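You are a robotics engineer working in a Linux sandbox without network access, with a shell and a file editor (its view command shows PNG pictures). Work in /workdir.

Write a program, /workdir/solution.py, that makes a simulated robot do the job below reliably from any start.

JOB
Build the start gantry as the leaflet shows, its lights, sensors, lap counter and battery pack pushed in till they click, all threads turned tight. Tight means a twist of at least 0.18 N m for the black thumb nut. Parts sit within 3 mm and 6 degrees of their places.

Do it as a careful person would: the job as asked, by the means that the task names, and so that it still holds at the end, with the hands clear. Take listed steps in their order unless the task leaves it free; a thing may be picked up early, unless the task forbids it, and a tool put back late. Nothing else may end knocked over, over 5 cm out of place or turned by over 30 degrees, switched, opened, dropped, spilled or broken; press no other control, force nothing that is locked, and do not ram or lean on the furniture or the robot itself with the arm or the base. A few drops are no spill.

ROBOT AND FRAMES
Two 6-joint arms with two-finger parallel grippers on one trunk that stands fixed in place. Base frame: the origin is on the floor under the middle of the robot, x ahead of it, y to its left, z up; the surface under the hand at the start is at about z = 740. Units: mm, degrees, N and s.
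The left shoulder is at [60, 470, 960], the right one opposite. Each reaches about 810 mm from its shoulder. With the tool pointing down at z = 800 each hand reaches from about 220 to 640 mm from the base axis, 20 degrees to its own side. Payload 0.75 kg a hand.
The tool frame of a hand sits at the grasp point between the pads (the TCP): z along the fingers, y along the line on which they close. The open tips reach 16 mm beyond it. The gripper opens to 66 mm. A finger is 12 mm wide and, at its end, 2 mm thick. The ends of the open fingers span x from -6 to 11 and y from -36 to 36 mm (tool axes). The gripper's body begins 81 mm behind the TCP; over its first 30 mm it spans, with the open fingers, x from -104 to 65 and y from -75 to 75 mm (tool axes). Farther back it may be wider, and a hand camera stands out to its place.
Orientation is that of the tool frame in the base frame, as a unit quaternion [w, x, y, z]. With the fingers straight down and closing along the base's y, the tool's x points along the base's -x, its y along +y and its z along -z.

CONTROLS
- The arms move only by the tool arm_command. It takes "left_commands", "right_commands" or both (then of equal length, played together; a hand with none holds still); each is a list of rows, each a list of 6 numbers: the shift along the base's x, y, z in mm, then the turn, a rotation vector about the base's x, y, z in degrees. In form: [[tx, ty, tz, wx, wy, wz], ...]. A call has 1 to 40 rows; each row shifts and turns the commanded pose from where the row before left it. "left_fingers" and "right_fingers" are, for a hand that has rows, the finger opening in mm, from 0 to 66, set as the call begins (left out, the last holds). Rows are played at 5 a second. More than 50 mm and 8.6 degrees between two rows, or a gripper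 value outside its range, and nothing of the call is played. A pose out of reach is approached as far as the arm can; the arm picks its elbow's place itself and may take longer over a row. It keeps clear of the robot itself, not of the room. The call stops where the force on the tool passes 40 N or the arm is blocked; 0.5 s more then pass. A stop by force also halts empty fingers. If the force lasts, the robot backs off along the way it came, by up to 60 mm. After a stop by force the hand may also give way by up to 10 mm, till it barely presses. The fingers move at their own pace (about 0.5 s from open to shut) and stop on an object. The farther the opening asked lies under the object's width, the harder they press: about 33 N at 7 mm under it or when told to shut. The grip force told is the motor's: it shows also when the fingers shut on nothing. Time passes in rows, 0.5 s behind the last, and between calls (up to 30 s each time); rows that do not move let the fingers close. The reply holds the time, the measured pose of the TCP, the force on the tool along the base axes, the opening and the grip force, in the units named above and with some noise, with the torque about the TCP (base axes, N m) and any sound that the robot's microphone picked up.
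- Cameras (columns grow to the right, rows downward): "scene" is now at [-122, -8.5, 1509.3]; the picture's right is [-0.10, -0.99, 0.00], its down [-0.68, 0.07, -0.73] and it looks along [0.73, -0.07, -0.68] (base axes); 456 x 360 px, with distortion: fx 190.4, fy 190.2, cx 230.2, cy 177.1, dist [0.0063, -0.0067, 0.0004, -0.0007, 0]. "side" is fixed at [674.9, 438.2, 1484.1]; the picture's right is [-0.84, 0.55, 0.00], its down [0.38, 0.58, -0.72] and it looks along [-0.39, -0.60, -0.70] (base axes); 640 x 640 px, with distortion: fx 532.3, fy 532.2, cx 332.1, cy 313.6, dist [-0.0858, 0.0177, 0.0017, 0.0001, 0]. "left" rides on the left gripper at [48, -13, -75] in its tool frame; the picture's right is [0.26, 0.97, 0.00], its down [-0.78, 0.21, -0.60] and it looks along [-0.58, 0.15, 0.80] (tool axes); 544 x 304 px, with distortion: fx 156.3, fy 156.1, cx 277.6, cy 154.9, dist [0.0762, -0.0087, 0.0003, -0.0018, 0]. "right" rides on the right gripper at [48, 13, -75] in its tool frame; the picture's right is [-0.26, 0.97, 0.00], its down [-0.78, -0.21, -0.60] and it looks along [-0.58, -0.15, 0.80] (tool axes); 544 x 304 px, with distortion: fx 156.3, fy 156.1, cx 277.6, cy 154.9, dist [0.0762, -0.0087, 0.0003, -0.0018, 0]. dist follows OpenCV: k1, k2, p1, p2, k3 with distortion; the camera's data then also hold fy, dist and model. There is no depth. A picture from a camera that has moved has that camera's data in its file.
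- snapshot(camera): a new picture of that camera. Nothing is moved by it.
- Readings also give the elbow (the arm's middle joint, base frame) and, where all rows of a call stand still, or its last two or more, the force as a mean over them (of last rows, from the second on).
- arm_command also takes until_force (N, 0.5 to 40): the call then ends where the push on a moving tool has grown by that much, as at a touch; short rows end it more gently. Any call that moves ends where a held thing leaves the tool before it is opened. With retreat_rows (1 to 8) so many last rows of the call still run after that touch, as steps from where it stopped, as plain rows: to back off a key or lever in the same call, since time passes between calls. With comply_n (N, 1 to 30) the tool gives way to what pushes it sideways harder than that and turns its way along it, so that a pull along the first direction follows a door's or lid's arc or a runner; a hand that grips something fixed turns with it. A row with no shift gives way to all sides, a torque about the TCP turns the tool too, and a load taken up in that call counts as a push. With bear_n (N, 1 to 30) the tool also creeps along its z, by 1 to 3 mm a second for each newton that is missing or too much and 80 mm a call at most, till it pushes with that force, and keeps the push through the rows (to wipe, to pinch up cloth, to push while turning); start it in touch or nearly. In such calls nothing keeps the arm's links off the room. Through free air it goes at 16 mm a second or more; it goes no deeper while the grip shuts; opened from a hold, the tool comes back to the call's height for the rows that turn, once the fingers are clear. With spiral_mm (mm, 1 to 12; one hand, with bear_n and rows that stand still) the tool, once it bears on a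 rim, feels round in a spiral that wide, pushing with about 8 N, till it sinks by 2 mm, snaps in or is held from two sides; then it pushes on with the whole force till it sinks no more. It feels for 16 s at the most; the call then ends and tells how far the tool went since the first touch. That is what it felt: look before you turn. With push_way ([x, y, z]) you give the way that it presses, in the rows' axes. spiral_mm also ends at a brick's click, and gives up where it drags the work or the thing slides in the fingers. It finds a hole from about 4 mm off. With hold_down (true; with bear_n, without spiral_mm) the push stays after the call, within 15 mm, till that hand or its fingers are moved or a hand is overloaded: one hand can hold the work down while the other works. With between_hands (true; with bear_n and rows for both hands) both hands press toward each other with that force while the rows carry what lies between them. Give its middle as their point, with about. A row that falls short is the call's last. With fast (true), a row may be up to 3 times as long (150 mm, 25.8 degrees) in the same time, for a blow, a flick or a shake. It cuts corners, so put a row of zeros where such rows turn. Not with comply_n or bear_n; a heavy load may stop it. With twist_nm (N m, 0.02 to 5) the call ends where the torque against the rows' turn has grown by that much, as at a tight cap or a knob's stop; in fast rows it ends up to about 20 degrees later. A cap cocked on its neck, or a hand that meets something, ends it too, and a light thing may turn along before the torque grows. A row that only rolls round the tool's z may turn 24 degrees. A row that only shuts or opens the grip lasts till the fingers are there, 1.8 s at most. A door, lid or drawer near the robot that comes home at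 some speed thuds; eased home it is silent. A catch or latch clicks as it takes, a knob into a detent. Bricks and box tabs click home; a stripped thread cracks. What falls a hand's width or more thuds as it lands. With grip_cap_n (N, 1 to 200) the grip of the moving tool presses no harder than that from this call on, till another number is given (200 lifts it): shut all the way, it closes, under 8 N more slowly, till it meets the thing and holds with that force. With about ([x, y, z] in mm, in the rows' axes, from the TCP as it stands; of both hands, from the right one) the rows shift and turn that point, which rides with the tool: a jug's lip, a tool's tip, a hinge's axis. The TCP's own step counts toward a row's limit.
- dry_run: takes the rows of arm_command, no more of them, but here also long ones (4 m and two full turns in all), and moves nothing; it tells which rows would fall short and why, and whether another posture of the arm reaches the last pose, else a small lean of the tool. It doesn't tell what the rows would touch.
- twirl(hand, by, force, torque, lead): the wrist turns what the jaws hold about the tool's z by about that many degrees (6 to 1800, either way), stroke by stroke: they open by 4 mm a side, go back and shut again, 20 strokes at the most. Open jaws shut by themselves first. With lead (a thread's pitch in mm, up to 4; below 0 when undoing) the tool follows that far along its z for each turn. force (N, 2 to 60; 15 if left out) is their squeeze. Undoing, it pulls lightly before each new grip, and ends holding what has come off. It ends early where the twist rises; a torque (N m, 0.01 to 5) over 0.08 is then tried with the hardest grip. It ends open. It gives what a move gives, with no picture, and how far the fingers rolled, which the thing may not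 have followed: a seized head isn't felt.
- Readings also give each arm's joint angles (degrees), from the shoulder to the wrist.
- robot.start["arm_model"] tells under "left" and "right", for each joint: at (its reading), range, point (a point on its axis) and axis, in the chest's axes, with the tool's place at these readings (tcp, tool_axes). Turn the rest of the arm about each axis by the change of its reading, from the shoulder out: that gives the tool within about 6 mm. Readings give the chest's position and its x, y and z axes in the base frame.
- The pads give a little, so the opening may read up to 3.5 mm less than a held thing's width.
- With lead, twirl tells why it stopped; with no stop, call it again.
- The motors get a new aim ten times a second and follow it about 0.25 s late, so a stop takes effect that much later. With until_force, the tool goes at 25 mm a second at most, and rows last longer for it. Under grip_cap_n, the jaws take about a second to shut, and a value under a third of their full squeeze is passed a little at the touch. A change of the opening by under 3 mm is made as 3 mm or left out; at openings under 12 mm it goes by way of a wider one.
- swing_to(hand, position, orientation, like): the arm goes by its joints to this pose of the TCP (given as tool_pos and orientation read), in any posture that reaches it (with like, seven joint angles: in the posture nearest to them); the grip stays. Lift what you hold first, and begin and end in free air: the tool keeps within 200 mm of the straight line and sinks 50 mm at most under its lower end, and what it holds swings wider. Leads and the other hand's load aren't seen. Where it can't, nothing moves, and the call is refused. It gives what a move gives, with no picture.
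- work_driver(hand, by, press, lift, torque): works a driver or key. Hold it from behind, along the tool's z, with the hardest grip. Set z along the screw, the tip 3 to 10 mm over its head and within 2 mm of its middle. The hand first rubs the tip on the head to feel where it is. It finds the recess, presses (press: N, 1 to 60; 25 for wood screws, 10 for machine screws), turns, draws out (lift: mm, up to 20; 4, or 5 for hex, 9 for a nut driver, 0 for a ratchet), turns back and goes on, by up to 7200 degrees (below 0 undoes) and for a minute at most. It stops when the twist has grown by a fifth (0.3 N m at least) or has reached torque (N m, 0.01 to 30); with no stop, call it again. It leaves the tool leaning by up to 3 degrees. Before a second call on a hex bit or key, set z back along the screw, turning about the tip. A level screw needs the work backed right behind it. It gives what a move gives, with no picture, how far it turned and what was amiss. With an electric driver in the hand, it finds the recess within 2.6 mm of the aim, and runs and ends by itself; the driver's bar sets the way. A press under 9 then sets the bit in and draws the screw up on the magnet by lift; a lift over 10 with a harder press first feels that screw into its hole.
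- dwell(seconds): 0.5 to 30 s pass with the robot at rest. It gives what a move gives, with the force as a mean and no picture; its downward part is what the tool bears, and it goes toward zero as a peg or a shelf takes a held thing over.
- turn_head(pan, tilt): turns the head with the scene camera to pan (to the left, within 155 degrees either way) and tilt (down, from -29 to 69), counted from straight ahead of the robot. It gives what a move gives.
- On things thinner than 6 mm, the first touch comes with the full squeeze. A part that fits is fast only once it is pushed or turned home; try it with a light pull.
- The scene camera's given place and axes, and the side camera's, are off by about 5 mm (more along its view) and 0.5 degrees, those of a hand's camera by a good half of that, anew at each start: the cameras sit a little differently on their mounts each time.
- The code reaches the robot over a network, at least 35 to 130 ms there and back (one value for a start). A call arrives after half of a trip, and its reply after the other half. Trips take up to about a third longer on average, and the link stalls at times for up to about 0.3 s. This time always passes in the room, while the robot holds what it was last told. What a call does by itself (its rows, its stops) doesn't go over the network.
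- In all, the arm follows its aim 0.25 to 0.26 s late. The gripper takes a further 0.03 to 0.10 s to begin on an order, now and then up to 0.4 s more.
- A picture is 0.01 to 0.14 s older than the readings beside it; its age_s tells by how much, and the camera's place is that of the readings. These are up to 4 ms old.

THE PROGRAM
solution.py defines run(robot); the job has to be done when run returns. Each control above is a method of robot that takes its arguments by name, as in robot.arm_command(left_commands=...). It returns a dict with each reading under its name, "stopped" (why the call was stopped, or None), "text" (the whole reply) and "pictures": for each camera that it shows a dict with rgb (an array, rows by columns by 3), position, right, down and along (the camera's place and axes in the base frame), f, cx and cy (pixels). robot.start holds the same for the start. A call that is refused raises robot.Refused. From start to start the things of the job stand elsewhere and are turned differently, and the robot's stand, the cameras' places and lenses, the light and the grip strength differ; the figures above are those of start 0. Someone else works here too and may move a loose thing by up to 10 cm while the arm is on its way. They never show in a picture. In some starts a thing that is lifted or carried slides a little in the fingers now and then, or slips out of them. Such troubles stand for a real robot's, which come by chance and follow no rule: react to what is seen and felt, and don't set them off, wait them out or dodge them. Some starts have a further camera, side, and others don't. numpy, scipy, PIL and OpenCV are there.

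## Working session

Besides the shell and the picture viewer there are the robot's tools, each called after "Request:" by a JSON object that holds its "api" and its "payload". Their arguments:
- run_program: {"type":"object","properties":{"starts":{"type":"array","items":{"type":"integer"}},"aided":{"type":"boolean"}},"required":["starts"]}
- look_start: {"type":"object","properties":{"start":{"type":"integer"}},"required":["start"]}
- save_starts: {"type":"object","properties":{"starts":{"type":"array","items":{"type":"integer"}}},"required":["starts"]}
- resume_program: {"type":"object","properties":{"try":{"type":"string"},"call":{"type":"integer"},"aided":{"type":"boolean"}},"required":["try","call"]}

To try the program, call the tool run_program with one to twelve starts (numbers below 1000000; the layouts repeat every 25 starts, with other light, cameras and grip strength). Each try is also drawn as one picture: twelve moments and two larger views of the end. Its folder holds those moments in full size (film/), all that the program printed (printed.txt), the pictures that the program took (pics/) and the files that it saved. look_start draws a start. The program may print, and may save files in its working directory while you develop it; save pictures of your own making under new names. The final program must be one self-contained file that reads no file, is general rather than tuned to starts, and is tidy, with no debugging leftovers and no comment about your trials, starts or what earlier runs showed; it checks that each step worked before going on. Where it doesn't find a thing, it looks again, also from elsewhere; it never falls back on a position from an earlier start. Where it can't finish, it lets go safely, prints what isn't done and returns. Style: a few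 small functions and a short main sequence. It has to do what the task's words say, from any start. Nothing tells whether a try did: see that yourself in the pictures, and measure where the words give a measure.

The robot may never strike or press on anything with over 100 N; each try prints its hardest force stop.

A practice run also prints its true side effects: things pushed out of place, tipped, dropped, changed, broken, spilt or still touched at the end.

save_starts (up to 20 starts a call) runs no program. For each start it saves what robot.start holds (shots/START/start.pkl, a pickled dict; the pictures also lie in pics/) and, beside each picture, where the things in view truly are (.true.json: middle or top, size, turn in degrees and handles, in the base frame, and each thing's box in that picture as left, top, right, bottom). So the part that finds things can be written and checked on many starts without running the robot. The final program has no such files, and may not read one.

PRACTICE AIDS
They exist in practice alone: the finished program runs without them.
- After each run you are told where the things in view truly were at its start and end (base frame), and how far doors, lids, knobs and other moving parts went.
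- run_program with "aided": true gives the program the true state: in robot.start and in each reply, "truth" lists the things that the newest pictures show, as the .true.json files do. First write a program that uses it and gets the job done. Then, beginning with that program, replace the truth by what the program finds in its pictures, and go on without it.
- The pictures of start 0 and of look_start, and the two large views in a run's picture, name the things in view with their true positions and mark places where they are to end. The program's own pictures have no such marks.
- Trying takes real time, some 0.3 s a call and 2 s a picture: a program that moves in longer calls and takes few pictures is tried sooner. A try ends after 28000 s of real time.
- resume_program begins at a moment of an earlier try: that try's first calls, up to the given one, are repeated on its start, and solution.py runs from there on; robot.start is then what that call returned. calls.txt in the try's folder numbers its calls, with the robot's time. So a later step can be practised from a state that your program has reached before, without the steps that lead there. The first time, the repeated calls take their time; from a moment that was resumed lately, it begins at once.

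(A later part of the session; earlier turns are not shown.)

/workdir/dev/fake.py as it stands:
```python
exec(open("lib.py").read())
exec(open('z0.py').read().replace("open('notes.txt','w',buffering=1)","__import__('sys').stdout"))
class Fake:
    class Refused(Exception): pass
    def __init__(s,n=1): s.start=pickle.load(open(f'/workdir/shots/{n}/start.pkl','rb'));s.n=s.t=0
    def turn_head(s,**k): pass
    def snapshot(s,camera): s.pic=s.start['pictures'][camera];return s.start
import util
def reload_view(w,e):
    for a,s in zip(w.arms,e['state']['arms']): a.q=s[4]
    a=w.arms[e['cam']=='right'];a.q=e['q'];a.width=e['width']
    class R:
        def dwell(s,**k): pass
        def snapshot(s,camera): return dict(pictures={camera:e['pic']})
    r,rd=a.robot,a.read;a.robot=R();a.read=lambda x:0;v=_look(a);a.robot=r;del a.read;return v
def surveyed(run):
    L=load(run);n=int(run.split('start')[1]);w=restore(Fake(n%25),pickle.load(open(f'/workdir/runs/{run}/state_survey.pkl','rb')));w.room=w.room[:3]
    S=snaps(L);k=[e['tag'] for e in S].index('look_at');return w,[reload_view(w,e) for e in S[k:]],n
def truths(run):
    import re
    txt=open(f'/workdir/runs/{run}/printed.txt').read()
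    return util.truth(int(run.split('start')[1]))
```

```bash
cd /workdir/dev; cat z0.py z2.py build.sh seg.sh ed.py; cat t46.py t47.py ov2.py dry.py
```

```text
import pickle,time,os,traceback
np.set_printoptions(precision=2,suppress=True,linewidth=170)
LOG=[];NOTES=open('notes.txt','w',buffering=1);CLOCK=[None]
def save(): pickle.dump(LOG,open('log.pkl','wb'))
def state(w):
    return dict(bounds=w.bounds,room=w.room and [s.points for s,_ in w.room],fixed=[t.T for t in(w.base,w.holder,w.leaflet)],parts=[(p.T,p.seat) for p in w.parts],
      arms=[(a.flaws.values,a.aim,None if a.held is None else w.parts.index(a.held),a.grip,a.q,a.width) for a in w.arms],failures=list(w.failures))
def restore(robot,d):
    w=World(robot);w.bounds=d['bounds'];w.room=[(Shape(Solid(p,'white'),dots=20),pose()) for p in d['room']];w.failures=list(d.get('failures',[]))
    for t,T in zip((w.base,w.holder,w.leaflet),d['fixed']): t.T=T
    for p,(T,s) in zip(w.parts,d['parts']): p.T,p.seat=T,s
    for a,(v,aim,h,g,q,wd) in zip(w.arms,d['arms']): a.flaws=Flaws(a.name,v);a.aim=aim;a.held=None if h is None else w.parts[h];a.grip=g;a.q=q;a.width=wd
    return w
class Spy:
    def __init__(s,r): s.r,s.start,s.Refused,s.n,s.t=r,r.start,r.Refused,0,0;CLOCK[0]=s
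    def __getattr__(s,k):
        def f(**kw):
            s.n+=1;o=getattr(s.r,k)(**kw);s.t=o.get('t',s.t)
            if k=='snapshot': s.pic=o['pictures'][kw['camera']];s.truth=o.get('truth');kw['camera']=='scene' and LOG.append(dict(kind='scene',pic=s.pic))
            elif k!='dry_run':
                for l in o['text'].split('\n'):
                    if not l.startswith(('left_','right_','t:','chest','head','truth')) and l.strip() and 'joints allow' not in l: NOTE('      ||',l[:160])
            return o
        return f
_look=look
def look(arm):
    v=_look(arm);v.index=sum(e['kind']=='snap' for e in LOG);f=__import__('sys')._getframe(1);tag=f.f_code.co_name
    if tag not in('look_at','calibrate'): NOTE(' #',v.index,'call',arm.robot.n,'t',arm.robot.t)
    LOG.append(dict(kind='snap',cam=arm.name,tag=tag,pic={k:x for k,x in arm.robot.pic.items() if k!='rgb'},call=arm.robot.n,q=arm.q,width=arm.width,state=state(arm.world),t=arm.robot.t,truth=arm.robot.truth,seat=f.f_locals.get('seat')));return v
_cmd=Arm.command
def _logged(a,rows,**k):
    q0,aim=a.q,a.aim
    try: return _cmd(a,rows,**k)
    finally:
        if aim is not None:
            for row in np.asarray(rows,float): aim=nudged(aim,row)
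        by=[f.name for f in traceback.extract_stack()[-5:-1]]
        LOG.append(dict(kind='cmd',arm=a.name,q0=q0,q=a.q,aim=aim,n=len(rows),F=a.force,M=a.moment,stop=a.aim is None,k=k,t=a.robot.t,w=a.width,call=a.robot.n,by=by))
        if aim is not None and ('travel' in by or 'glide' in by):
            d=difference(chain(a.side,a.eased(a.q))[0][0],aim)
            if np.linalg.norm(d[:3])>25: NOTE('      * lag',a.name,d,a.q.round(),'t',a.robot.t)
Arm.command=_logged
def checkpoint(w,name):
    pickle.dump(state(w),open(f'state_{name}.pkl','wb'));NOTE('CHECKPOINT',name,'call',w.robot.n,'t',w.robot.t,'cpu %.0f'%time.process_time());save()
def run(robot):
    try: main(Spy(robot))
    except Exception: NOTES.write(traceback.format_exc());print(traceback.format_exc()[-600:])
    finally: save()
def NOTE(*a):
    s=' '.join(str('%.2f'%x if isinstance(x,(float,np.floating)) else np.round(x,1).tolist() if isinstance(x,np.ndarray) else x) for x in a)
    NOTES.write(s+'\n')
    if s.startswith('**'): print(s[:90],CLOCK[0] and CLOCK[0].t)
def SAY(*a): NOTE('**',*a)
import fcntl,ctypes,gc
_find=find
def find(world,parts,near=None):
    f=None
    while near is None and f is None:
        fs=[open(f'/tmp/sem{i}','w') for i in range(4)]
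        for g in fs:
            try: fcntl.flock(g,fcntl.LOCK_EX|fcntl.LOCK_NB);f=g;break
            except OSError: pass
        if f is None: __import__('select').select([],[],[],3)
    try: return _find(world,parts,near)
    finally:
        gc.collect();ctypes.CDLL('libc.so.6').malloc_trim(0)
        if f: f.close()
def main(robot):
    w=World(robot)
    e=persist(w,get_ready);checkpoint(w,'0')
    if e: return SAY('FAILED',e)
    job(w,0)
def job(w,first):
    for i,step in list(enumerate(STEPS))[first:]:
        e=persist(w,install,*step)
        if e: SAY('FAILED',i,e);break
        checkpoint(w,str(i+1))
    persist(w,clear_away)
#!/bin/bash
# build.sh [experiment files...]
cd /workdir/dev; cat src/[a-k]_*.py "$@" > ../solution.py; python -m py_compile ../solution.py
#!/bin/bash
# seg.sh RUN k : the notes of step k (between checkpoints k-1 and k)
awk -v k=$2 '/^CHECKPOINT/{n=$2+1; if($2==k) print; next} (n+0)==k' /workdir/runs/$1/notes.txt
def sub(f,a,b,n=1):
    s=open('/workdir/dev/src/'+f).read();assert s.count(a)>=1,(f,a);open('/workdir/dev/src/'+f,'w').write(s.replace(a,b) if n==0 else s.replace(a,b,n))
def between(f,a,b,new):
    s=open('/workdir/dev/src/'+f).read();i=s.index(a);j=s.index(b,i+1) if b else len(s);open('/workdir/dev/src/'+f,'w').write(s[:i]+new+s[j:])
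"""t46.py SORT RUN... : re-locates a sort from the first pictures of a run, verbosely"""
exec(open("t45.py").read().split("if __name__")[0])
_polish=polish
def polish(world,part,T,views):
    T2,a=_polish(world,part,T,views);sc,seen=match(part.shape,T2[None],views)
    print('    x',T2[:3,0].round(2),'z',T2[:3,2].round(2),apply(T2,part.shape.middle).round(),'agree %.2f score %.0f seen %.0f'%(a,sc[0],seen[0]));return T2,a
ims=[]
for run in sys.argv[2:]:
    w,views,n=loaded(run);p=[p for p in w.parts if sys.argv[1] in p.sort.name][0];mid=apply(p.T,p.shape.middle);print(run,len(views),'had',p.T[:3,0].round(2),p.T[:3,2].round(2),mid.round())
    t0=time.process_time();search(w,[p],views,mid-60,mid+60);print('  got',p.T[:3,0].round(2),p.T[:3,2].round(2),apply(p.T,p.shape.middle).round(),'%.1f s'%(time.process_time()-t0))
    for v in clearest(views,mid,4):
        u,vv=v.project(mid);r=int(156*(p.shape.radius+15)/np.linalg.norm(mid-v.camera[:3,3]));sc=seen_by(v,[(p.shape,p.T)]+w.things(p))+v.fingers
        ims.append(cv2.resize(draw(v,sc,[0],200/r,(u-r,vv-r,u+r,vv+r),2),(400,400)))
mont(ims,4,'../v/a.png')
exec(open("fake.py").read())
import sys,glob
def NOTE(*a): pass
def gather(name):
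    out=[]
    for run in [r.split('/')[-1] for r in sorted(glob.glob('/workdir/runs/02[23]_*'))]:
        L=load(run);S=snaps(L);n=int(run.split('start')[1]);F=Fake(n%25);k=0
        for e in S:
            if e['tag'] in('pick','take_aim','set_down') or e['tag']=='look_at' and n==127:
                st=e['state'];held=st['arms'][e['cam']=='right'][2]
                w=restore(F,st);a=w.arms[e['cam']=='right'];a.q=e['q']
                for p in w.parts:
                    if name in p.sort.name and p.seat is None:
                        if p.T is None: p.T=pickle.load(open(f'/workdir/runs/{run}/state_0.pkl','rb'))['parts'][w.parts.index(p)][0]
                        if a.held is p: p.T=a.tool@a.grip
                        elif propped(w,p,p.T) or a.held: continue
                        if np.linalg.norm(apply(p.T,p.shape.middle)-a.tool[:3,3])<(110 if e['tag']=='look_at' else 70) and k<6:
                            out.append((w,p,reload_view(w,e),run,a.held is p));k+=1
        del L,S
    return out
def bevelled(xs,ys,zs,c,colour):
    cs=np.array([(x,y,z) for x in xs for y in ys for z in zs],float);s=np.sign(cs-cs.mean(0))
    return Solid(np.vstack([cs-c*s*(1-e) for e in np.eye(3)]),colour) if c else Solid(cs,colour)
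def rate(data,shape):
    r=[]
    for w,p,v,run,held in data:
        p.shape=shape;m=pose(apply(p.T,shape.middle));mo,a=fit(w,[p],[v],m,[3,3,3,4,4,4],(4,3,2));d=difference(mo@m,m)
        r.append((a,d[:3]@unit(m[:3,3]-v.camera[:3,3]),held))
    r=np.array(r);return 'agree %.3f (held %.3f) depth %.2f (held %.2f)'%(r[:,0].mean(),r[r[:,2]>0,0].mean(),np.median(r[r[:,2]==0,1]),np.median(r[r[:,2]>0,1]))
if __name__=='__main__':
  D=gather('counter');print(len(D))
  def C(c=0,dw=50,z0=18,z1=44,pw=31,sh=0): return Shape(box(span(0,8),span(0,pw),(0,10.5),'black'),bevelled(span(0,18-sh),span(0,54-sh),(10+sh/2,46-sh/2),c,'orange'),box(-9.05,span(0,dw),(z0,z1),'olive',face=-X))
  for k in [{},dict(c=0.6),dict(c=1.0),dict(c=1.4),dict(c=1,sh=0.5),dict(c=1,dw=48),dict(c=1,dw=46),dict(c=1,z0=17),dict(c=1,z0=19),dict(c=1,z1=43),dict(c=1,z1=42),dict(c=1,pw=30),dict(c=1,pw=32)]: print(k,rate(D,C(**k)),flush=True)
  D=gather('battery');print(len(D))
  def B(c=0,w=26.5,d=17.5,lw=23,z0=18.5,z1=45): return Shape(bevelled(span(0,d),span(0,w),(0,48),c,'purple'),box(-d/2-0.05,span(0,lw),(z0,z1),'yellow',face=-X))
  for k in [{},dict(c=0.6),dict(c=1.0),dict(c=1.4),dict(c=.6,w=26,d=17),dict(c=.6,lw=22),dict(c=.6,z0=19.5),dict(c=.6,z1=44)]: print(k,rate(D,B(**k)),flush=True)
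"""ov2.py SORTNAME [-n] RUN:idx ... : crops round a part with overlay (state's pose)"""
exec(open("fake.py").read())
import sys
def NOTE(*a): pass
ims=[];lab=[];cache={}
for a in sys.argv[2:]:
    if a[0]=='-': continue
    run,i=a.split(':');S=cache.setdefault(run,None) or snaps(load(run));cache[run]=S;e=S[int(i)];w=restore(Fake(int(run.split('start')[1])%25),e['state']);v=reload_view(w,e)
    p=w.holder if sys.argv[1]=='holder' else [p for p in w.parts if sys.argv[1] in p.sort.name and p.seat is None][0]
    if p.T is None: p.T=pickle.load(open(f'/workdir/runs/{run}/state_0.pkl','rb'))['parts'][w.parts.index(p)][0]
    c=apply(p.T,p.shape.middle);u,vv=v.project(c);r=max(25,int(156*(p.shape.radius+22)/np.linalg.norm(c-v.camera[:3,3])));sc=seen_by(v,w.things())+v.fingers;K=330/r
    im=draw(v,sc,[] if '-n' in sys.argv else range(len(sc)),K,(u-r,vv-r,u+r,vv+r),3);ims.append(cv2.resize(im,(660,660)));lab.append(a)
mont(ims,3,'../v/a.png',labels=lab)
"""dry.py RUN... : runs the job on a kinematic stand-in, with vision stubbed"""
exec(open("fake.py").read())
import sys
class Dry:
    class Refused(Exception): pass
    def __init__(s,d):
        s.aim={n:a[1] for n,a in zip(SIDES,d['arms'])};s.q={n:a[4] for n,a in zip(SIDES,d['arms'])};s.wd={n:66 for n in SIDES};s.n=s.t=0;s.turned=0;s.m=0
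        for n in SIDES:
            if s.aim[n] is None: s.aim[n]=chain(SIDES[n],s.q[n])[0][0]
        s.start=s.reply()
    def reply(s,text='',stopped=None):
        o=dict(text=text,stopped=stopped,t=s.t)
        for n,side in SIDES.items():
            q=s.q[n];T=chain(side,q)[0][0]
            o.update({n+'_joint angles':np.insert(q,2,0),n+'_orientation':np.roll(Rotation.from_matrix(T[:3,:3]).as_quat(),1),n+'_tool_pos':T[:3,3],n+'_grip_width':s.wd[n],n+'_force':[0,0,0],n+'_moment':[0,0,s.m]})
        return o
    def dwell(s,seconds): s.t+=3;s.n+=2;return s.reply()
    def go(s,n):
        side=SIDES[n];q=unchain(side,s.aim[n][None]);assert np.isfinite(q).all(),'unreachable'
        for _ in range(1): q=q+DROOP*gravity(side,q)
        band=PLAY+GRIND*np.abs(gravity(side,q))[0];q=np.clip(s.q[n],q[0]-band,q[0]+band)
        if np.abs(q-s.q[n]).max()>30: print('!! jump',s.q[n],q)
        s.q[n]=q
    def swing_to(s,hand,position,orientation):
        s.aim[hand]=pose(position,Rotation.from_quat(np.roll(orientation,-1)).as_matrix());s.go(hand);return s.reply()
    def arm_command(s,**k):
        n='left' if 'left_commands' in k else 'right';rows=np.array(k[n+'_commands']);s.n+=1;s.t+=0.8+0.2*len(rows);by=[f.name for f in traceback.extract_stack()];a=W.arms[n=='right']
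        assert len(rows)<=40 and np.linalg.norm(rows[:,:3],axis=1).max()<=50 and np.linalg.norm(rows[:,3:],axis=1).max()<=8.6
        if n+'_fingers' in k:
            s.wd[n]=k[n+'_fingers'] or (25 if 'tighten' in by else sys._getframe(len(by)-1-by.index('pick')).f_locals['width']-1);s.m=0
        worst=0
        for r in rows:
            s.aim[n]=nudged(s.aim[n],r);s.go(n)
            if 'travel' in by:
                c=risk(a,s.q[n][None],s.wd[n],W.obstacles(),3,a.held)[0]
                if c>worst: worst=c;wq=s.q[n]
            if 'prove' in by: s.m=0.3
            if 'spin' in by:
                s.turned+=abs(r[5])
                if s.turned>2200 and 'twist_nm' in k: s.aim[n]=chain(SIDES[n],s.q[n])[0][0];s.turned=0;s.m=0.3;return s.reply(stopped='twist')
        if worst>1: print('!! touch in travel %.1f'%worst,wq.round(),[(T[:3,3].round(),risk(a,wq[None],s.wd[n],[(sh,T)],3,a.held)[0].round(1)) for sh,T in W.obstacles() if risk(a,wq[None],s.wd[n],[(sh,T)],3,a.held)[0]>0.5][:2])
        return s.reply('heard: snap' if 'push' in by else '')
class V:
    camera=pose();fingers=[]
    def explain(s,x): pass
def look(arm): arm.read(arm.robot.dwell(0.5));return V()
def fit(*a,**k): return pose(),0.9
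def match(shape,poses,*a): return np.ones(len(poses)),np.ones(len(poses))
def polish(world,part,T,views): return T,0.9
verbose='-v' in sys.argv
def NOTE(*a):
    if verbose or a[0] in('plan','tighten','  first stroke','pick') or a[0].startswith('**'):
        print(*[('%.1f'%x if isinstance(x,(float,np.floating)) else np.round(x).astype(int).tolist() if isinstance(x,np.ndarray) else x) for x in (a if verbose else a[:5] if a[0]=='pick' else (a[0][0],a[2])+a[5:] if a[0]=='plan' else a)],end='\n' if verbose else '; ')
for run in [r for r in sys.argv[1:] if r!='-v']:
    d=pickle.load(open(f'/workdir/runs/{run}/state_0.pkl' if '_' in run else f'/workdir/runs/019_start{run}/state_found.pkl','rb'));R=Dry(d);W=restore(R,d);W.room=W.room[:3];t0=time.process_time()
    for p in W.parts:
        if p.T is None: p.T=resting(p.shape,align(p.sort.rests[0][0],Z),np.array([350,330,0]))
    for step in STEPS:
        e=persist(W,install,*step)
        if e: print('FAILED',e);break
        print()
    print(run,'t %.0f calls %d cpu %.0f'%(R.t,R.n,time.process_time()-t0))
```

```bash
cd /workdir/runs; ls | tail -12; for r in 023_start126; do grep -n "CHECKPOINT\|^\*\*" $r/notes.txt | head -60; done
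```

```text
022_start103
022_start104
023_start126
023_start127
023_start130
023_start131
023_start133
023_start134
023_start135
023_start136
023_start137
023_start138
55:CHECKPOINT 0 call 171 t 447.50 cpu 203
91:CHECKPOINT 1 call 206 t 538.50 cpu 208
138:CHECKPOINT 2 call 260 t 646.80 cpu 215
177:CHECKPOINT 3 call 296 t 709.20 cpu 220
284:CHECKPOINT 4 call 425 t 1030.60 cpu 231
378:CHECKPOINT 5 call 543 t 1338.60 cpu 243
414:CHECKPOINT 6 call 575 t 1403.40 cpu 250
422:** TROUBLE stopped in row 11 (right hand): the force on the tool passed its limit at 40 N (the readings are from after the stop); the commanded pose is now the measured one
516:CHECKPOINT 7 call 638 t 1533.10 cpu 263
582:CHECKPOINT 8 call 672 t 1606.60 cpu 267
650:CHECKPOINT 9 call 708 t 1689.20 cpu 271
742:CHECKPOINT 10 call 759 t 1793.30 cpu 278
750:** TROUBLE the lap counter is not where it was
869:** TROUBLE the lap counter is not where it was
988:** TROUBLE the lap counter is not where it was
1084:** TROUBLE there is no free way
1201:** TROUBLE the lap counter is not where it was
1298:** TROUBLE there is no free way
1417:** TROUBLE the lap counter is not where it was
1514:** TROUBLE there is no free way
1515:** FAILED 10 there is no free way
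```

```bash
cd /workdir/dev; ./seg.sh 023_start127 4 | cut -c1-150 | head -120
```

```text
plan thumb nut 1.15 left 26 None
 # 66 call 292 t 698.50
pick thumb nut left lean 14.81 0.87 0.93 [-0.5, 0.1, -0.3, 0.0, 0.1, 1.2]
    settle [0.6, -1.5, -1.8, -0.0, 0.3, -0.2]
    settle [0.6, -0.0, 0.2, -0.0, 0.0, -0.1]
  miss [1.6, 0.2, 1.0, -0.1, -0.2, 0.4]
  width 24.80 26
plan thumb nut 0.18 left 25.80 None
 # 67 call 303 t 730.60
  grip [0.87, 0.53] [-0.0, 0.2, 0.0, -0.0, -1.5, -0.0]
  gantry 0.95 [-1.0, 0.7, 1.1, -0.0, -0.3, -0.0]
    then 0.95 [0.0, -0.0, -0.0, -0.0, 0.0, -0.0]
  aim [0.7, -1.3, 29.1] 29.33 [-1.6, 0.7, 0.6] [2.6, -3.5, 1.5]
    settle [1.4, -1.8, 1.0, -0.2, -0.1, -0.1]
    settle [0.5, -0.7, 1.1, -0.0, -0.4, -0.3]
 # 68 call 307 t 737.20
  grip [0.85, 0.49] [0.0, -0.0, -0.0, -0.1, -0.8, -0.1]
  gantry 0.95 [0.1, 0.0, 0.9, 0.0, -0.3, -0.0]
    then 0.94 [0.0, -0.1, -0.0, -0.0, 0.0, -0.0]
  aim [-0.7, 0.6, 6.5] 6.69 [-0.9, 0.6, 0.3] [-9.1, 10.9, -0.8]
    settle [-0.3, 0.7, -1.8, -0.0, 0.1, -0.1]
    settle [-1.0, -0.7, -0.8, 0.0, 0.2, -0.1]
  probe [-0.0, -0.3, 1.5, -0.1, -0.1, 0.0] [3.9, -5.0, 5.9]
 # 69 call 312 t 745.60
  grip [0.81, 0.36] [-0.1, 0.1, 0.2, 0.0, -1.2, -0.0]
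  gantry 0.94 [-0.3, -0.1, 0.9, 0.0, -0.4, 0.0]
    then 0.93 [-0.1, -0.1, -0.1, -0.0, 0.0, 0.0]
  aim [0.3, -0.3, -1.7] -1.50 [-1.2, 0.4, 0.0] [3.9, -3.9, 6.3]
  first stroke 14
  turned 0.01 24.80 [6.2, -6.2, -0.6] [-0.8, 0.5, 2.3, -0.2, -0.2, 0.4]
tighten left 0.00 38
 # 70 call 322 t 771.40
  gantry 0.91 [-0.3, 0.1, 0.7, -0.1, -0.5, 0.0]
    then 0.89 [0.0, 0.0, 0.1, -0.0, 0.0, 0.0]
  left 0.88 [-0.2, 0.7, 1.4, 0.4, 0.0, 0.3]
 # 71 call 324 t 773.10
  gantry 0.90 [0.1, 0.0, 0.7, -0.1, -0.5, -0.0]
    then 0.91 [0.0, -0.0, 0.1, -0.0, 0.0, 0.0]
    settle [0.7, -1.7, -1.4, -0.5, 0.1, 0.0]
  turned 0.04 24.10 [9.9, -10.0, -1.2] [-1.4, 1.4, -0.2, 0.0, 0.2, 0.3]
 # 72 call 331 t 798.40
  gantry 0.86 [0.0, 0.9, 0.0, -0.6, -0.4, 0.1]
    then 0.91 [0.1, 0.1, 0.1, -0.0, 0.0, -0.0]
    settle [0.7, -0.9, 2.7, -0.1, -0.1, -0.3]
  turned 0.06 24.50 [5.8, -4.5, -4.0] [-3.4, 0.2, -2.1, 0.2, 0.2, 0.2]
 # 73 call 338 t 822.20
  gantry 0.85 [-0.2, -0.3, 0.1, -0.4, -0.4, -0.0]
    then 0.91 [0.1, 0.1, 0.1, -0.0, 0.0, -0.0]
    settle [-0.3, -0.2, 1.0, 0.2, 0.1, 0.1]
  turned -0.03 24.80 [2.9, -3.3, -4.5] [-1.1, 1.1, -1.6, -0.2, -0.0, 0.3]
 # 74 call 345 t 847.20
  gantry 0.83 [0.1, 0.2, -0.2, -0.5, -0.3, 0.0]
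    then 0.90 [0.1, 0.0, 0.1, -0.0, 0.0, -0.1]
    settle [0.7, 0.1, 2.1, 0.1, 0.0, 0.2]
  turned -0.00 24.50 [1.5, -3.3, -4.6] [-2.2, 0.6, -3.0, -0.1, 0.2, 0.3]
 # 75 call 352 t 872.50
  gantry 0.88 [-0.2, -0.1, 0.0, -0.6, -0.3, 0.2]
    then 0.91 [0.1, 0.1, 0.1, -0.0, 0.0, -0.1]
    settle [0.4, -1.4, 4.3, -0.3, -0.4, -0.2]
  turned 0.01 24.10 [4.1, -3.8, -4.7] [-1.9, 0.9, -4.9, -0.2, 0.1, 0.7]
 # 76 call 359 t 896.80
  gantry 0.87 [0.0, 0.1, 0.0, -0.5, -0.3, 0.0]
    then 0.91 [0.1, 0.0, 0.1, -0.0, 0.0, -0.1]
    settle [0.9, -0.3, 4.9, -0.2, -0.4, -0.2]
  turned 0.03 24.50 [5.9, -5.2, -2.2] [-2.1, 1.0, -5.5, -0.4, 0.1, 0.5]
 # 77 call 366 t 922.10
  gantry 0.84 [0.2, 0.1, 0.1, -0.6, -0.1, 0.1]
    then 0.90 [0.2, 0.0, 0.2, -0.0, -0.0, -0.2]
    settle [1.0, 0.1, 3.8, -0.2, -0.0, -0.0]
      || stopped in row 6 (left hand): the torque grew by the amount asked; the commanded pose is now the measured one
  stopped -0.07 24.80 [1.0, -0.9, 1.3]
 # 78 call 374 t 933.80
  gantry 0.87 [-0.1, -0.2, -0.0, -0.6, -0.1, 0.2]
    then 0.91 [0.3, 0.1, 0.2, -0.0, 0.0, -0.2]
    settle [-0.3, 2.8, -4.6, 0.7, -0.1, 0.2]
  step 0.07 24.50 [3.3, -3.6, 9.6]
  step 0.01 24.50 [4.3, -6.2, 9.7]
  step 0.02 24.50 [0.1, 0.7, 8.5]
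  step 0.03 24.50 [-3.2, 2.7, 7.3]
  step 0.00 24.50 [4.2, -4.8, 10.4]
  step 0.01 24.50 [-0.7, 0.0, 8.0]
  step 0.04 24.50 [3.8, -5.3, 9.1]
  step 0.05 24.50 [-2.4, 0.9, 6.3]
  step 0.06 24.50 [3.8, -4.9, 10.2]
  step 0.03 24.50 [1.6, -3.4, 8.7]
  step 0.05 24.50 [3.8, -3.9, 10.1]
  step -0.03 24.50 [3.5, -4.4, 9.7]
 # 79 call 392 t 955.10
  gantry 0.89 [-0.5, -0.0, 0.2, -0.5, -0.1, 0.2]
    then 0.90 [0.3, 0.0, 0.2, -0.0, 0.0, -0.2]
    settle [-1.3, 0.0, -3.5, 0.2, 0.1, 0.2]
      || stopped in row 9 (left hand): the torque grew by the amount asked; the commanded pose is now the measured one
  stopped -0.05 24.80 [0.7, 0.3, 2.3]
 # 80 call 400 t 968.30
  gantry 0.88 [-0.5, -0.5, 0.4, -0.2, -0.2, 0.1]
    then 0.90 [0.2, 0.1, 0.2, -0.0, 0.0, -0.1]
    settle [-0.3, 0.4, -1.1, -0.1, -0.1, 0.1]
  step 0.02 24.80 [10.2, -10.9, -0.8]
  step 0.03 24.80 [-8.7, 8.2, -0.2]
  step 0.03 24.80 [3.8, -3.0, 6.8]
  step 0.01 24.80 [-3.5, 3.4, 3.7]
  step 0.07 24.80 [1.7, -2.2, 4.5]
  step 0.04 24.80 [-8.0, 6.3, -0.4]
  step -0.00 24.80 [-8.2, 7.2, 1.6]
  step 0.06 24.80 [-2.9, 2.7, 3.5]
  step 0.04 24.80 [-4.0, 4.1, 2.1]
  step 0.06 24.80 [-4.7, 4.2, 2.5]
  step 0.02 24.80 [0.3, 0.0, 3.6]
  step 0.03 24.80 [11.6, -10.9, -1.3]
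 # 81 call 418 t 989.60
  gantry 0.88 [-0.3, 0.2, 0.2, -0.4, -0.3, 0.3]
    then 0.90 [0.1, 0.0, 0.2, -0.0, 0.0, -0.1]
    settle [0.2, 0.4, -1.7, 0.1, 0.4, -0.1]
      || stopped in row 6 (left hand): the torque grew by the amount asked; the commanded pose is now the measured one
  stopped -0.05 24.50 [0.2, -0.6, 1.4]
 # 82 call 426 t 1001.40
  gantry 0.89 [-0.0, 0.0, 0.2, -0.5, -0.2, 0.0]
    then 0.91 [0.2, 0.0, 0.2, -0.0, 0.0, -0.1]
    settle [-0.8, 0.2, -1.1, -0.1, 0.2, 0.2]
  step 0.07 24.50 [11.9, -10.2, -1.8]
```

```bash
cd /workdir/dev; for r in 126 127 137 138; do for k in 4 5; do echo "== $r $k"; ./seg.sh 023_start$r $k | grep -E "tighten|turned|stopped |step|first|CHECK|\*\*" | grep -v "||" | awk '{ if($1=="step") printf "%s ", $2; else if ($1=="turned") printf "T(%s,%s) ", $2,$3; else if($1=="stopped") printf "\nS(%s,%s) ", $2,$3; else print $0}'; done; done
```

```text
== 126 4
  first stroke 38
T(0.04,24.80) tighten left 0.00 38
T(0.02,24.40) T(0.05,24.20) T(-0.00,24.40) T(0.04,24.80) 
S(-0.01,24.80) 0.07 0.02 0.03 0.06 -0.00 0.03 0.02 0.03 0.01 0.06 0.06 0.03 T(0.06,24.80) T(0.03,24.80) 
S(-0.11,24.60) 0.18 0.30 0.12 0.19 0.24 0.32 CHECKPOINT 4 call 425 t 1030.60 cpu 231
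== 126 5
  first stroke 38
T(0.02,24.20) tighten right 0.00 38
T(0.03,24.10) T(0.05,24.30) T(0.04,24.50) T(0.02,24.80) T(0.03,24.80) T(0.01,24.30) T(0.35,24.80) 0.46 0.40 CHECKPOINT 5 call 543 t 1338.60 cpu 243
== 127 4
  first stroke 14
T(0.01,24.80) tighten left 0.00 38
T(0.04,24.10) T(0.06,24.50) T(-0.03,24.80) T(-0.00,24.50) T(0.01,24.10) T(0.03,24.50) 
S(-0.07,24.80) 0.07 0.01 0.02 0.03 0.00 0.01 0.04 0.05 0.06 0.03 0.05 -0.03 
S(-0.05,24.80) 0.02 0.03 0.03 0.01 0.07 0.04 -0.00 0.06 0.04 0.06 0.02 0.03 
S(-0.05,24.50) 0.07 0.04 0.03 0.00 0.05 0.06 0.04 0.03 0.06 0.04 -0.01 0.05 
S(0.04,0.00) 0.23 0.38 0.22 0.31 CHECKPOINT 4 call 468 t 1076.00 cpu 208
== 127 5
  first stroke 38
T(0.00,24.10) tighten right 0.00 38
T(0.01,24.50) T(0.02,24.80) T(0.01,24.80) T(0.02,24.50) T(-0.01,24.10) T(-0.00,24.50) T(0.35,24.50) 0.34 0.26 0.37 CHECKPOINT 5 call 587 t 1404.80 cpu 220
== 137 4
  first stroke 15
T(0.00,24.20) tighten left 0.00 38
T(0.03,24.50) T(0.01,24.20) 
S(-0.05,24.70) 0.05 0.04 0.04 0.05 0.06 0.04 0.03 0.07 0.00 0.01 0.06 0.05 T(0.07,24.20) T(0.04,24.20) T(0.09,24.70) T(0.05,24.70) T(0.19,24.50) 0.20 0.28 0.16 0.25 0.32 CHECKPOINT 4 call 439 t 1045.20 cpu 222
== 137 5
** TROUBLE the thumb nut is not where it was
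  first stroke 38
T(0.09,24.70) tighten right 0.00 38
T(0.02,24.70) T(0.02,24.20) T(-0.04,24.20) T(0.08,24.70) T(0.06,24.70) T(0.06,24.70) T(0.17,24.70) 0.15 0.18 0.10 0.13 0.27 0.37 0.18 0.21 0.21 0.09 0.20 0.32 CHECKPOINT 5 call 583 t 1393.10 cpu 237
== 138 4
  first stroke 38
T(0.04,24.20) tighten left 0.00 38
T(0.05,24.20) T(0.04,24.70) T(0.06,24.70) T(0.03,24.70) T(0.01,24.20) T(0.05,24.20) T(0.42,24.50) 0.31 0.31 CHECKPOINT 4 call 318 t 708.70 cpu 79
== 138 5
  first stroke 38

S(-0.02,24.70) tighten right 0.00 38
T(0.04,24.20) T(0.02,24.20) T(0.05,24.70) T(0.05,24.70) T(0.04,24.70) T(0.05,24.20) T(0.02,24.20) 
S(-0.02,0.00) 0.22 0.17 0.12 0.06 0.16 0.33 0.20 0.13 0.14 0.02 0.18 0.34 CHECKPOINT 5 call 455 t 1077.90 cpu 95
```

```bash
cd /workdir/dev; ./seg.sh 023_start126 7 | cut -c1-170 | head -70; ./seg.sh 023_start133 3 | cut -c1-150 | head -100
```

```text
plan lane sensor 15.69 right 20 [277.5, -93.5, 750.0]
 # 105 call 580 t 1416.70
pick lane sensor right lean 31.08 0.43 0.82 [0.0, 0.5, -2.3, -0.2, 0.3, -0.7]
    settle [6.3, -2.5, -7.1, -0.1, 0.2, 0.0]
    settle [0.3, -0.3, -2.6, 0.2, 0.4, -0.0]
      || stops so far: 1, the hardest at 40 N
      || stopped in row 11 (right hand): the force on the tool passed its limit at 40 N (the readings are from after the stop); the commanded pose is now the measured on
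** TROUBLE stopped in row 11 (right hand): the force on the tool passed its limit at 40 N (the readings are from after the stop); the commanded pose is now the measured o
      || stops so far: 1, the hardest at 40 N
      || stops so far: 1, the hardest at 40 N
      || stops so far: 1, the hardest at 40 N
plan lane sensor 17.97 right 20 [304.5, -120.5, 750.0]
      || stops so far: 1, the hardest at 40 N
      || stops so far: 1, the hardest at 40 N
      || stops so far: 1, the hardest at 40 N
 # 106 call 591 t 1441.80
pick lane sensor right lean 29.08 0.73 0.91 [0.9, -1.6, -1.2, -2.0, -0.2, 0.3]
      || stops so far: 1, the hardest at 40 N
      || stops so far: 1, the hardest at 40 N
    settle [-0.9, 1.0, 0.1, 0.2, 0.1, 0.2]
      || stops so far: 1, the hardest at 40 N
    settle [1.8, -0.5, 0.2, -0.2, -0.4, -0.1]
      || stops so far: 1, the hardest at 40 N
  miss [0.3, -0.5, -0.3, -0.2, 0.2, -0.3]
      || stops so far: 1, the hardest at 40 N
  width 18.50 20
      || stops so far: 1, the hardest at 40 N
plan lane sensor 7.47 right 19.50 [304.5, -120.5, 750.0]
      || stops so far: 1, the hardest at 40 N
      || stops so far: 1, the hardest at 40 N
      || stops so far: 1, the hardest at 40 N
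 # 107 call 601 t 1465.90
  grip [0.89, 0.8] [1.2, 0.2, -2.2, -0.1, 1.9, 0.2]
      || stops so far: 1, the hardest at 40 N
    settle [-0.3, 1.6, 0.0, 0.1, -0.2, 0.1]
      || stops so far: 1, the hardest at 40 N
  down [-0.4, -0.2, -1.2, 0.1, 0.0, 0.4]
      || stops so far: 1, the hardest at 40 N
      || stops so far: 1, the hardest at 40 N
      || stops so far: 1, the hardest at 40 N
plan lane sensor 3.69 right 20 None
      || stops so far: 1, the hardest at 40 N
      || stops so far: 1, the hardest at 40 N
      || stops so far: 1, the hardest at 40 N
      || stops so far: 1, the hardest at 40 N
 # 108 call 611 t 1480.80
pick lane sensor right lean 14.55 0.88 0.69 [1.7, 1.8, -0.4, 0.3, 0.3, 0.0]
      || stops so far: 1, the hardest at 40 N
      || stops so far: 1, the hardest at 40 N
    settle [0.4, 0.8, -0.2, -0.2, -0.0, 0.0]
      || stops so far: 1, the hardest at 40 N
    settle [-0.6, 1.0, -0.4, -0.0, -0.1, 0.3]
      || stops so far: 1, the hardest at 40 N
  miss [1.4, 1.1, 0.8, 0.5, -0.1, -0.3]
      || stops so far: 1, the hardest at 40 N
  width 18.50 20
      || stops so far: 1, the hardest at 40 N
plan lane sensor 2.21 right 19.50 None
      || stops so far: 1, the hardest at 40 N
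      || stops so far: 1, the hardest at 40 N
      || stops so far: 1, the hardest at 40 N
      || stops so far: 1, the hardest at 40 N
 # 109 call 622 t 1510.90
  grip [0.71, 0.61] [0.1, 0.3, -0.0, 0.2, 0.5, 0.5]
  gantry 0.87 [-0.4, -0.3, 0.9, -0.2, -0.1, 0.1]
    then 0.72 [-0.0, 0.1, -0.0, 0.0, 0.0, -0.1]
  aim [-0.9, -0.2, 45.2] 45.27 [0.6, -0.4, 0.2] [-0.2, 0.2, 2.5]
      || stops so far: 1, the hardest at 40 N
    settle [1.1, 1.5, 0.8, 0.4, -0.2, 0.1]
      || stops so far: 1, the hardest at 40 N
plan beam 1.49 right 32 None
 # 40 call 174 t 341.10
pick beam right lean 14.97 0.98 0.68 [-0.7, -0.1, -0.0, -0.1, 0.3, -0.1]
    settle [-0.9, 1.4, 0.2, 0.2, -0.2, -0.1]
    settle [0.2, 0.1, 0.9, 0.3, -0.3, 0.1]
  miss [-0.0, 0.5, -0.0, 0.2, -0.0, -0.1]
  width 31.60 32
plan beam 0.43 right 32.60 None
 # 41 call 183 t 359.20
  grip [0.9, 0.8] [0.8, 0.1, 0.1, 0.2, 0.2, 0.1]
  gantry 0.89 [-1.3, -0.0, -0.0, -0.0, -0.3, 0.1]
  aim [2.5, 1.4, 49.4] 50.12 [0.2, 0.8, -0.0] [-10.8, -9.2, -2.4]
    settle [-1.9, 0.8, 3.6, 0.4, -0.4, 0.2]
    settle [1.3, 0.5, 0.1, 0.5, -0.2, -0.2]
 # 42 call 187 t 365.80
  grip [0.91, 0.81] [-0.0, 0.0, -0.0, 0.1, 0.4, 0.0]
  gantry 0.91 [0.1, 0.2, 0.1, -0.0, -0.3, -0.1]
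  aim [-1.5, -0.7, 29.5] 29.87 [-0.1, 0.3, 0.2] [-3.8, -3.9, 0.0]
    settle [-1.2, 0.2, -2.0, -0.1, 0.2, -0.0]
    settle [-0.4, -0.7, -1.2, -0.1, 0.2, -0.1]
  probe [-0.3, 0.8, 1.0, 0.2, -0.0, 0.2] [1.6, 0.4, 1.9]
  wiggled [-0.3, -0.5, -6.1, -0.1, 0.5, 0.0] [-3.2, -3.5, -1.6]
 # 43 call 193 t 378.50
  grip [0.91, 0.81] [0.0, -0.0, 0.0, 0.0, -0.0, 0.0]
  gantry 0.93 [0.3, 0.1, -0.0, -0.1, -0.4, 0.0]
  aim [-1.1, -0.7, 13.6] 13.87 [0.0, 0.6, 0.1] [-7.1, -6.2, -2.6]
  feed 14.23 [-0.1, 0.0, -1.1, 0.2, 0.4, 0.1] [3.2, 2.5, 0.9]
  feed 8.82 [0.0, -0.2, -0.2, 0.3, 0.2, 0.1] [0.3, -0.4, 0.9]
  feed 3.41 [-0.3, -0.6, 0.5, 0.2, 0.2, 0.1] [2.6, 1.3, 1.8]
  feed -2.00 [0.3, -0.1, 2.6, 0.3, 0.0, 0.1] [-3.2, -2.0, 5.5]
 # 44 call 200 t 387.00
  grip [0.9, 0.8] [-0.0, -0.0, 0.0, 0.1, -0.2, 0.0]
  gantry 0.93 [-0.1, 0.0, -0.1, -0.2, -0.3, -0.0]
  aim [1.8, 1.3, 5.8] 6.38 [0.2, 0.1, 0.2] [-10.1, -9.3, -1.1]
** not home 6.38
  feed 2.69 [-0.2, 0.1, -2.3, 0.0, 0.4, -0.1] [9.0, 6.7, 7.3]
  feed -2.00 [0.3, 0.6, 2.7, 0.2, 0.1, -0.1] [6.7, 5.0, 8.7]
 # 45 call 206 t 393.70
  grip [0.91, 0.3] [0.0, -0.0, -0.0, 0.1, -0.1, -0.0]
  gantry 0.94 [-0.2, 0.2, -0.1, -0.2, -0.3, -0.0]
  aim [1.4, 1.6, 6.1] 6.77 [0.2, 0.2, 0.0] [-11.0, -8.6, -3.0]
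** not home 6.77
  feed 2.89 [0.1, -0.0, -2.3, -0.0, 0.4, -0.1] [3.2, 3.2, 3.0]
  feed -2.00 [0.6, 0.4, 2.5, 0.3, 0.1, -0.1] [6.9, 5.4, 8.9]
 # 46 call 212 t 400.10
  grip [0.9, 0.29] [0.0, -0.0, -0.0, 0.1, -0.1, 0.0]
  gantry 0.95 [0.4, -0.1, 0.1, -0.2, -0.3, 0.0]
  aim [1.4, 1.9, 6.6] 6.97 [0.1, 0.1, 0.1] [-11.7, -8.3, -0.7]
** not home 6.97
  feed 2.99 [-0.7, 0.3, -2.5, -0.1, 0.5, -0.1] [9.7, 6.2, 5.1]
  feed -2.00 [-0.2, 0.7, 2.5, 0.2, 0.2, -0.2] [5.6, 3.6, 8.1]
 # 47 call 218 t 406.20
  grip [0.9, 0.8] [0.0, -0.0, -0.0, 0.1, -0.1, -0.0]
  gantry 0.93 [-0.2, -0.1, -0.2, -0.2, -0.3, 0.0]
  aim [1.5, 1.9, 6.0] 6.41 [0.1, 0.3, 0.1] [-10.9, -8.9, -1.4]
** not home 6.41
** TROUBLE the beam does not go home
plan beam 3.28 right 32.60 None
 # 48 call 223 t 412.80
  grip [0.91, 0.81] [-0.0, 0.0, -0.0, -0.0, 0.2, -0.0]
  gantry 0.90 [-0.1, -0.2, 0.2, -0.0, -0.3, -0.0]
  aim [0.9, -0.9, 44.3] 45.87 [-0.5, 1.0, 0.2] [3.3, 3.3, -4.4]
    settle [-3.9, 1.4, 0.4, 0.3, -0.2, 0.2]
    settle [0.5, 0.1, 0.9, 0.1, -0.2, -0.3]
 # 49 call 227 t 419.20
  grip [0.91, 0.81] [-0.0, -0.0, -0.0, 0.0, 0.0, 0.0]
  gantry 0.90 [0.4, 0.2, 0.0, -0.0, -0.3, 0.0]
  aim [-1.2, -0.2, 28.5] 29.01 [-0.2, 0.3, 0.3] [-4.2, -3.7, 0.0]
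    settle [-1.1, -0.4, -2.4, -0.1, 0.2, -0.1]
    settle [-0.1, 0.4, 1.3, 0.0, -0.3, 0.0]
  probe [1.2, 2.3, 3.5, 0.5, -0.2, -0.2] [3.6, 1.4, 2.5]
  wiggled [0.3, 0.7, -4.7, 0.1, 0.1, -0.1] [6.2, 5.3, 1.2]
 # 50 call 233 t 431.70
  grip [0.91, 0.81] [-0.1, 0.0, 0.1, -0.0, 3.9, -0.0]
  gantry 0.93 [-0.3, -0.0, 0.2, -0.1, -0.4, -0.0]
  aim [0.5, 1.4, 14.6] 26.24 [4.0, 0.1, 0.1] [3.4, 2.7, -0.5]
    settle [-0.8, -0.9, -0.8, -0.4, 0.2, -0.1]
    settle [-2.1, -0.4, -2.0, -0.2, 0.3, 0.0]
 # 51 call 237 t 438.50
  grip [0.92, 0.82] [0.0, 0.0, -0.0, -0.1, 0.0, -0.0]
  gantry 0.92 [0.1, 0.0, -0.1, -0.1, -0.3, 0.1]
  aim [2.0, 0.5, 31.9] 32.90 [0.3, -0.4, -0.1] [0.9, 1.4, 1.2]
    settle [-0.7, -1.5, -2.0, -0.2, 0.2, 0.0]
    settle [-1.1, -1.0, -0.7, -0.1, 0.3, 0.0]
  probe [2.1, 2.5, 7.2, 0.6, -0.6, -0.0] [1.1, 2.1, 5.5]
  wiggled [2.0, 2.8, 7.2, 0.9, -0.9, 0.2] [-7.6, -6.3, 2.5]
 # 52 call 243 t 451.20
  grip [0.91, 0.81] [0.0, 0.0, -0.0, -0.1, -0.7, -0.0]
  gantry 0.93 [0.0, 0.2, -0.1, -0.2, -0.4, 0.1]
  aim [2.2, 2.8, 26.7] 27.35 [0.2, -0.7, 0.0] [-6.3, -6.9, 2.6]
    settle [-1.2, -0.9, -1.3, -0.2, 0.4, -0.1]
    settle [-0.7, -1.7, -2.9, -0.2, 0.4, 0.0]
 # 53 call 247 t 458.00
  grip [0.92, 0.82] [-0.0, -0.0, 0.0, 0.0, 0.1, -0.0]
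  gantry 0.92 [-0.1, -0.1, -0.2, -0.2, -0.3, -0.1]
  aim [2.3, 1.8, 32.7] 33.57 [0.3, -0.4, 0.1] [2.4, 0.7, 0.0]
    settle [-1.6, -0.5, -3.1, -0.2, 0.2, -0.2]
    settle [-0.6, -0.8, 0.6, -0.0, 0.1, -0.1]
  probe [2.4, 2.5, 7.2, 0.7, -0.8, -0.1] [7.3, 5.4, 8.0]
  wiggled [3.3, 2.6, 7.1, 1.2, -0.9, -0.0] [9.8, 7.8, 7.4]
```

```bash
cd /workdir/dev; cat cmds.py; python cmds.py 023_start133 186 222 | cut -c1-220
```

```text
import pickle,sys,numpy as np
np.set_printoptions(precision=2,suppress=True,linewidth=200)
L=pickle.load(open(f'/workdir/runs/{sys.argv[1]}/log.pkl','rb'));a,b=map(int,sys.argv[2:4])
for e in L:
    if e['kind']=='cmd' and a<=e['call']<=b: print(e['call'],e['t'],e['arm'][0],e['n'],e['by'][-3:],'w',e['w'],'F',e['F'],'M',e['M'],'stop' if e['stop'] else '',e['k'],e['q'].round(1))
188 368.9 r 9 ['enter', 'settle', 'play'] w 31.6 F [1.  0.5 1.2] M [-0.22  0.12  0.04]  {} [ 39.4  51.4  44.9   7.7  74.1 125. ]
189 371.3 r 9 ['enter', 'settle', 'play'] w 31.6 F [2.1 1.1 1.3] M [-0.15  0.2   0.02]  {} [ 39.5  51.4  45.1   7.7  73.9 125. ]
190 373.1 r 6 ['enter', 'sink', 'play'] w 31.6 F [1.6 0.4 1.9] M [-0.2   0.11  0.07]  {} [ 39.5  51.8  46.4   8.   72.3 124.5]
191 377.4 r 18 ['enter', 'wiggle', 'play'] w 31.6 F [-3.2 -3.5 -1.6] M [ 0.16 -0.15 -0.08]  {} [ 39.4  52.4  46.5   8.2  72.1 124.5]
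194 380.6 r 4 ['feed', 'sink', 'play'] w 31.6 F [3.2 2.5 0.9] M [-0.19  0.16  0.06]  {} [ 39.4  52.4  46.6   8.2  71.8 124.3]
195 382.0 r 4 ['feed', 'sink', 'play'] w 31.6 F [ 0.3 -0.4  0.9] M [-0.15  0.18  0.01]  {} [ 39.4  52.4  47.4   8.2  70.8 124.1]
196 383.4 r 4 ['feed', 'sink', 'play'] w 31.6 F [2.6 1.3 1.8] M [-0.15  0.18  0.  ]  {} [ 39.4  52.5  48.2   8.2  69.9 124. ]
197 384.8 r 4 ['feed', 'sink', 'play'] w 31.6 F [-3.2 -2.   5.5] M [-0.4   0.22  0.03]  {} [ 39.4  52.8  48.3   8.2  69.4 123.9]
198 385.8 r 2 ['drive_in', 'relax', 'play'] w 31.6 F [-11.6  -9.6  -1.9] M [ 0.16 -0.14 -0.04]  {} [ 39.4  53.1  46.7   8.2  70.7 124. ]
201 389.1 r 3 ['drive_in', 'sink', 'play'] w 31.9 F [8.5 7.1 0. ] M [ 0.08  0.18 -0.02]  {} [ 39.4  53.2  47.5   8.3  70.5 124.2]
202 390.3 r 3 ['feed', 'sink', 'play'] w 31.6 F [9.  6.7 7.3] M [-0.32  0.34  0.02]  {} [ 39.4  53.   47.9   8.3  69.9 124.2]
203 391.6 r 3 ['feed', 'sink', 'play'] w 31.6 F [6.7 5.  8.7] M [-0.33  0.31  0.01]  {} [ 39.4  52.9  48.2   8.3  69.4 124.1]
204 392.5 r 2 ['drive_in', 'relax', 'play'] w 31.6 F [-11.8  -9.6  -2.2] M [ 0.17 -0.12 -0.06]  {} [ 39.4  53.   46.9   8.3  70.6 124.2]
207 395.7 r 3 ['drive_in', 'sink', 'play'] w 31.6 F [ 1.9  2.  -1. ] M [ 0.34 -0.22 -0.09]  {} [ 39.4  52.9  48.1   8.3  69.7 124.2]
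208 396.9 r 3 ['feed', 'sink', 'play'] w 31.6 F [3.2 3.2 3. ] M [-0.31  0.2  -0.04]  {} [ 39.4  52.9  48.1   8.3  69.7 124.2]
209 398.0 r 3 ['feed', 'sink', 'play'] w 31.6 F [6.9 5.4 8.9] M [-0.34  0.31 -0.01]  {} [ 39.4  52.7  48.6   8.4  69.  124. ]
210 399.0 r 2 ['drive_in', 'relax', 'play'] w 31.6 F [-12.2  -9.1  -2.1] M [ 0.2  -0.13 -0.06]  {} [ 39.4  52.9  46.9   8.3  70.5 124.1]
213 401.8 r 3 ['drive_in', 'sink', 'play'] w 31.6 F [8.8 6.2 0.4] M [ 0.12  0.08 -0.01]  {} [ 39.4  53.   47.8   8.4  70.2 124.1]
214 403.0 r 3 ['feed', 'sink', 'play'] w 31.6 F [9.7 6.2 5.1] M [-0.33  0.28  0.05]  {} [ 39.4  52.9  48.1   8.4  69.7 124.1]
215 404.2 r 3 ['feed', 'sink', 'play'] w 31.6 F [5.6 3.6 8.1] M [-0.31  0.32  0.05]  {} [ 39.4  52.6  48.8   8.5  68.9 124. ]
216 405.2 r 2 ['drive_in', 'relax', 'play'] w 31.6 F [-11.   -9.9  -1.9] M [ 0.17 -0.09 -0.02]  {} [ 39.4  53.   47.    8.4  70.3 124. ]
219 408.1 r 3 ['drive_in', 'sink', 'play'] w 31.6 F [11.5  9.5  2.6] M [-0.17  0.16 -0.07]  {} [ 39.4  52.8  48.3   8.4  69.3 124. ]
220 410.0 r 7 ['glide', 'follow', 'play'] w 31.6 F [ 1.9  1.6 -5.7] M [ 0.17 -0.12 -0.04]  {} [ 39.4  52.6  41.6   8.   76.6 125.2]
221 411.8 r 3 ['travel', 'follow', 'play'] w 31.6 F [ 2.7  1.9 -5. ] M [ 0.06 -0.25 -0.03]  {} [ 39.2  52.   41.5   8.1  77.7 125.3]
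```

```bash
cd /workdir/dev; python cmds.py 023_start126 576 588 | cut -c1-220; python ov2.py sensor 023_start126:105 023_start126:106 023_start126:107
```

```text
576 1406.8 r 1 ['bring', 'pick', 'fingers'] w 44.4 F [ 3.   8.6 -5.8] M [ 0.   -0.07 -0.24]  {'right_fingers': 44.0} [  66.    42.8   87.1 -100.3   51.2  -52.1]
577 1411.9 r 21 ['travel', 'follow', 'play'] w 44.4 F [3.1 6.2 2.6] M [ 0.17 -0.16  0.04]  {} [ 67.5 -18.1 110.7  -0.6  87.3 -51. ]
578 1415.6 r 16 ['travel', 'follow', 'play'] w 44.4 F [ 2.4 -0.8  3.7] M [0.09 0.14 0.17]  {} [ -10.1   18.6  123.4   36.6   56.6 -144.9]
581 1417.7 r 1 ['bring', 'pick', 'fingers'] w 29.4 F [-2.1  1.2  1.3] M [ 0.   -0.09 -0.13]  {'right_fingers': 29.0} [ -10.1   18.8  123.4   36.6   56.6 -144.9]
582 1420.1 r 9 ['pick', 'settle', 'play'] w 29.4 F [-4.8  0.7  2. ] M [0.11 0.09 0.07]  {} [  -9.9   22.8  123.2   38.3   53.5 -146.5]
583 1422.4 r 9 ['pick', 'settle', 'play'] w 29.4 F [-4.7 -0.1  3.3] M [0.12 0.19 0.14]  {} [ -10.    24.1  122.    38.1   53.2 -146.6]
584 1425.3 r 11 ['pick', 'sink', 'play'] w 29.1 F [-3.5 -1.4  5. ] M [-0.04 -0.25 -0.08] stop {} [ -10.5   26.6  121.8   39.8   52.  -151.1]
586 1427.4 r 3 ['persist', 'back_off', 'fingers'] w 34.9 F [-0.2 -0.8 -0.7] M [0.08 0.09 0.07]  {'right_fingers': 35.1} [ -10.7   26.6  121.9   39.6   52.1 -151.4]
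587 1429.4 r 7 ['glide', 'follow', 'play'] w 35.1 F [ 4.4 -0.8 -4.2] M [-0.1  -0.16 -0.12]  {} [ -11.    19.9  122.2   37.1   57.4 -147.4]
588 1433.3 r 1 ['bring', 'pick', 'fingers'] w 44.1 F [ 5.3 -0.7 -4.3] M [0.   0.04 0.  ]  {'right_fingers': 44.0} [ -11.    19.8  122.3   37.    57.5 -147.4]Traceback (most recent call last):
  File "/workdir/dev/ov2.py", line 12, in <module>
    im=draw(v,sc,[] if '-n' in sys.argv else range(len(sc)),K,(u-r,vv-r,u+r,vv+r),3);ims.append(cv2.resize(im,(660,660)));lab.append(a)
                                                                                                ~~~~~~~~~~^^^^^^^^^^^^^^
cv2.error: OpenCV(4.12.0) /io/opencv/modules/imgproc/src/resize.cpp:4208: error: (-215:Assertion failed) !ssize.empty() in function 'resize'
```

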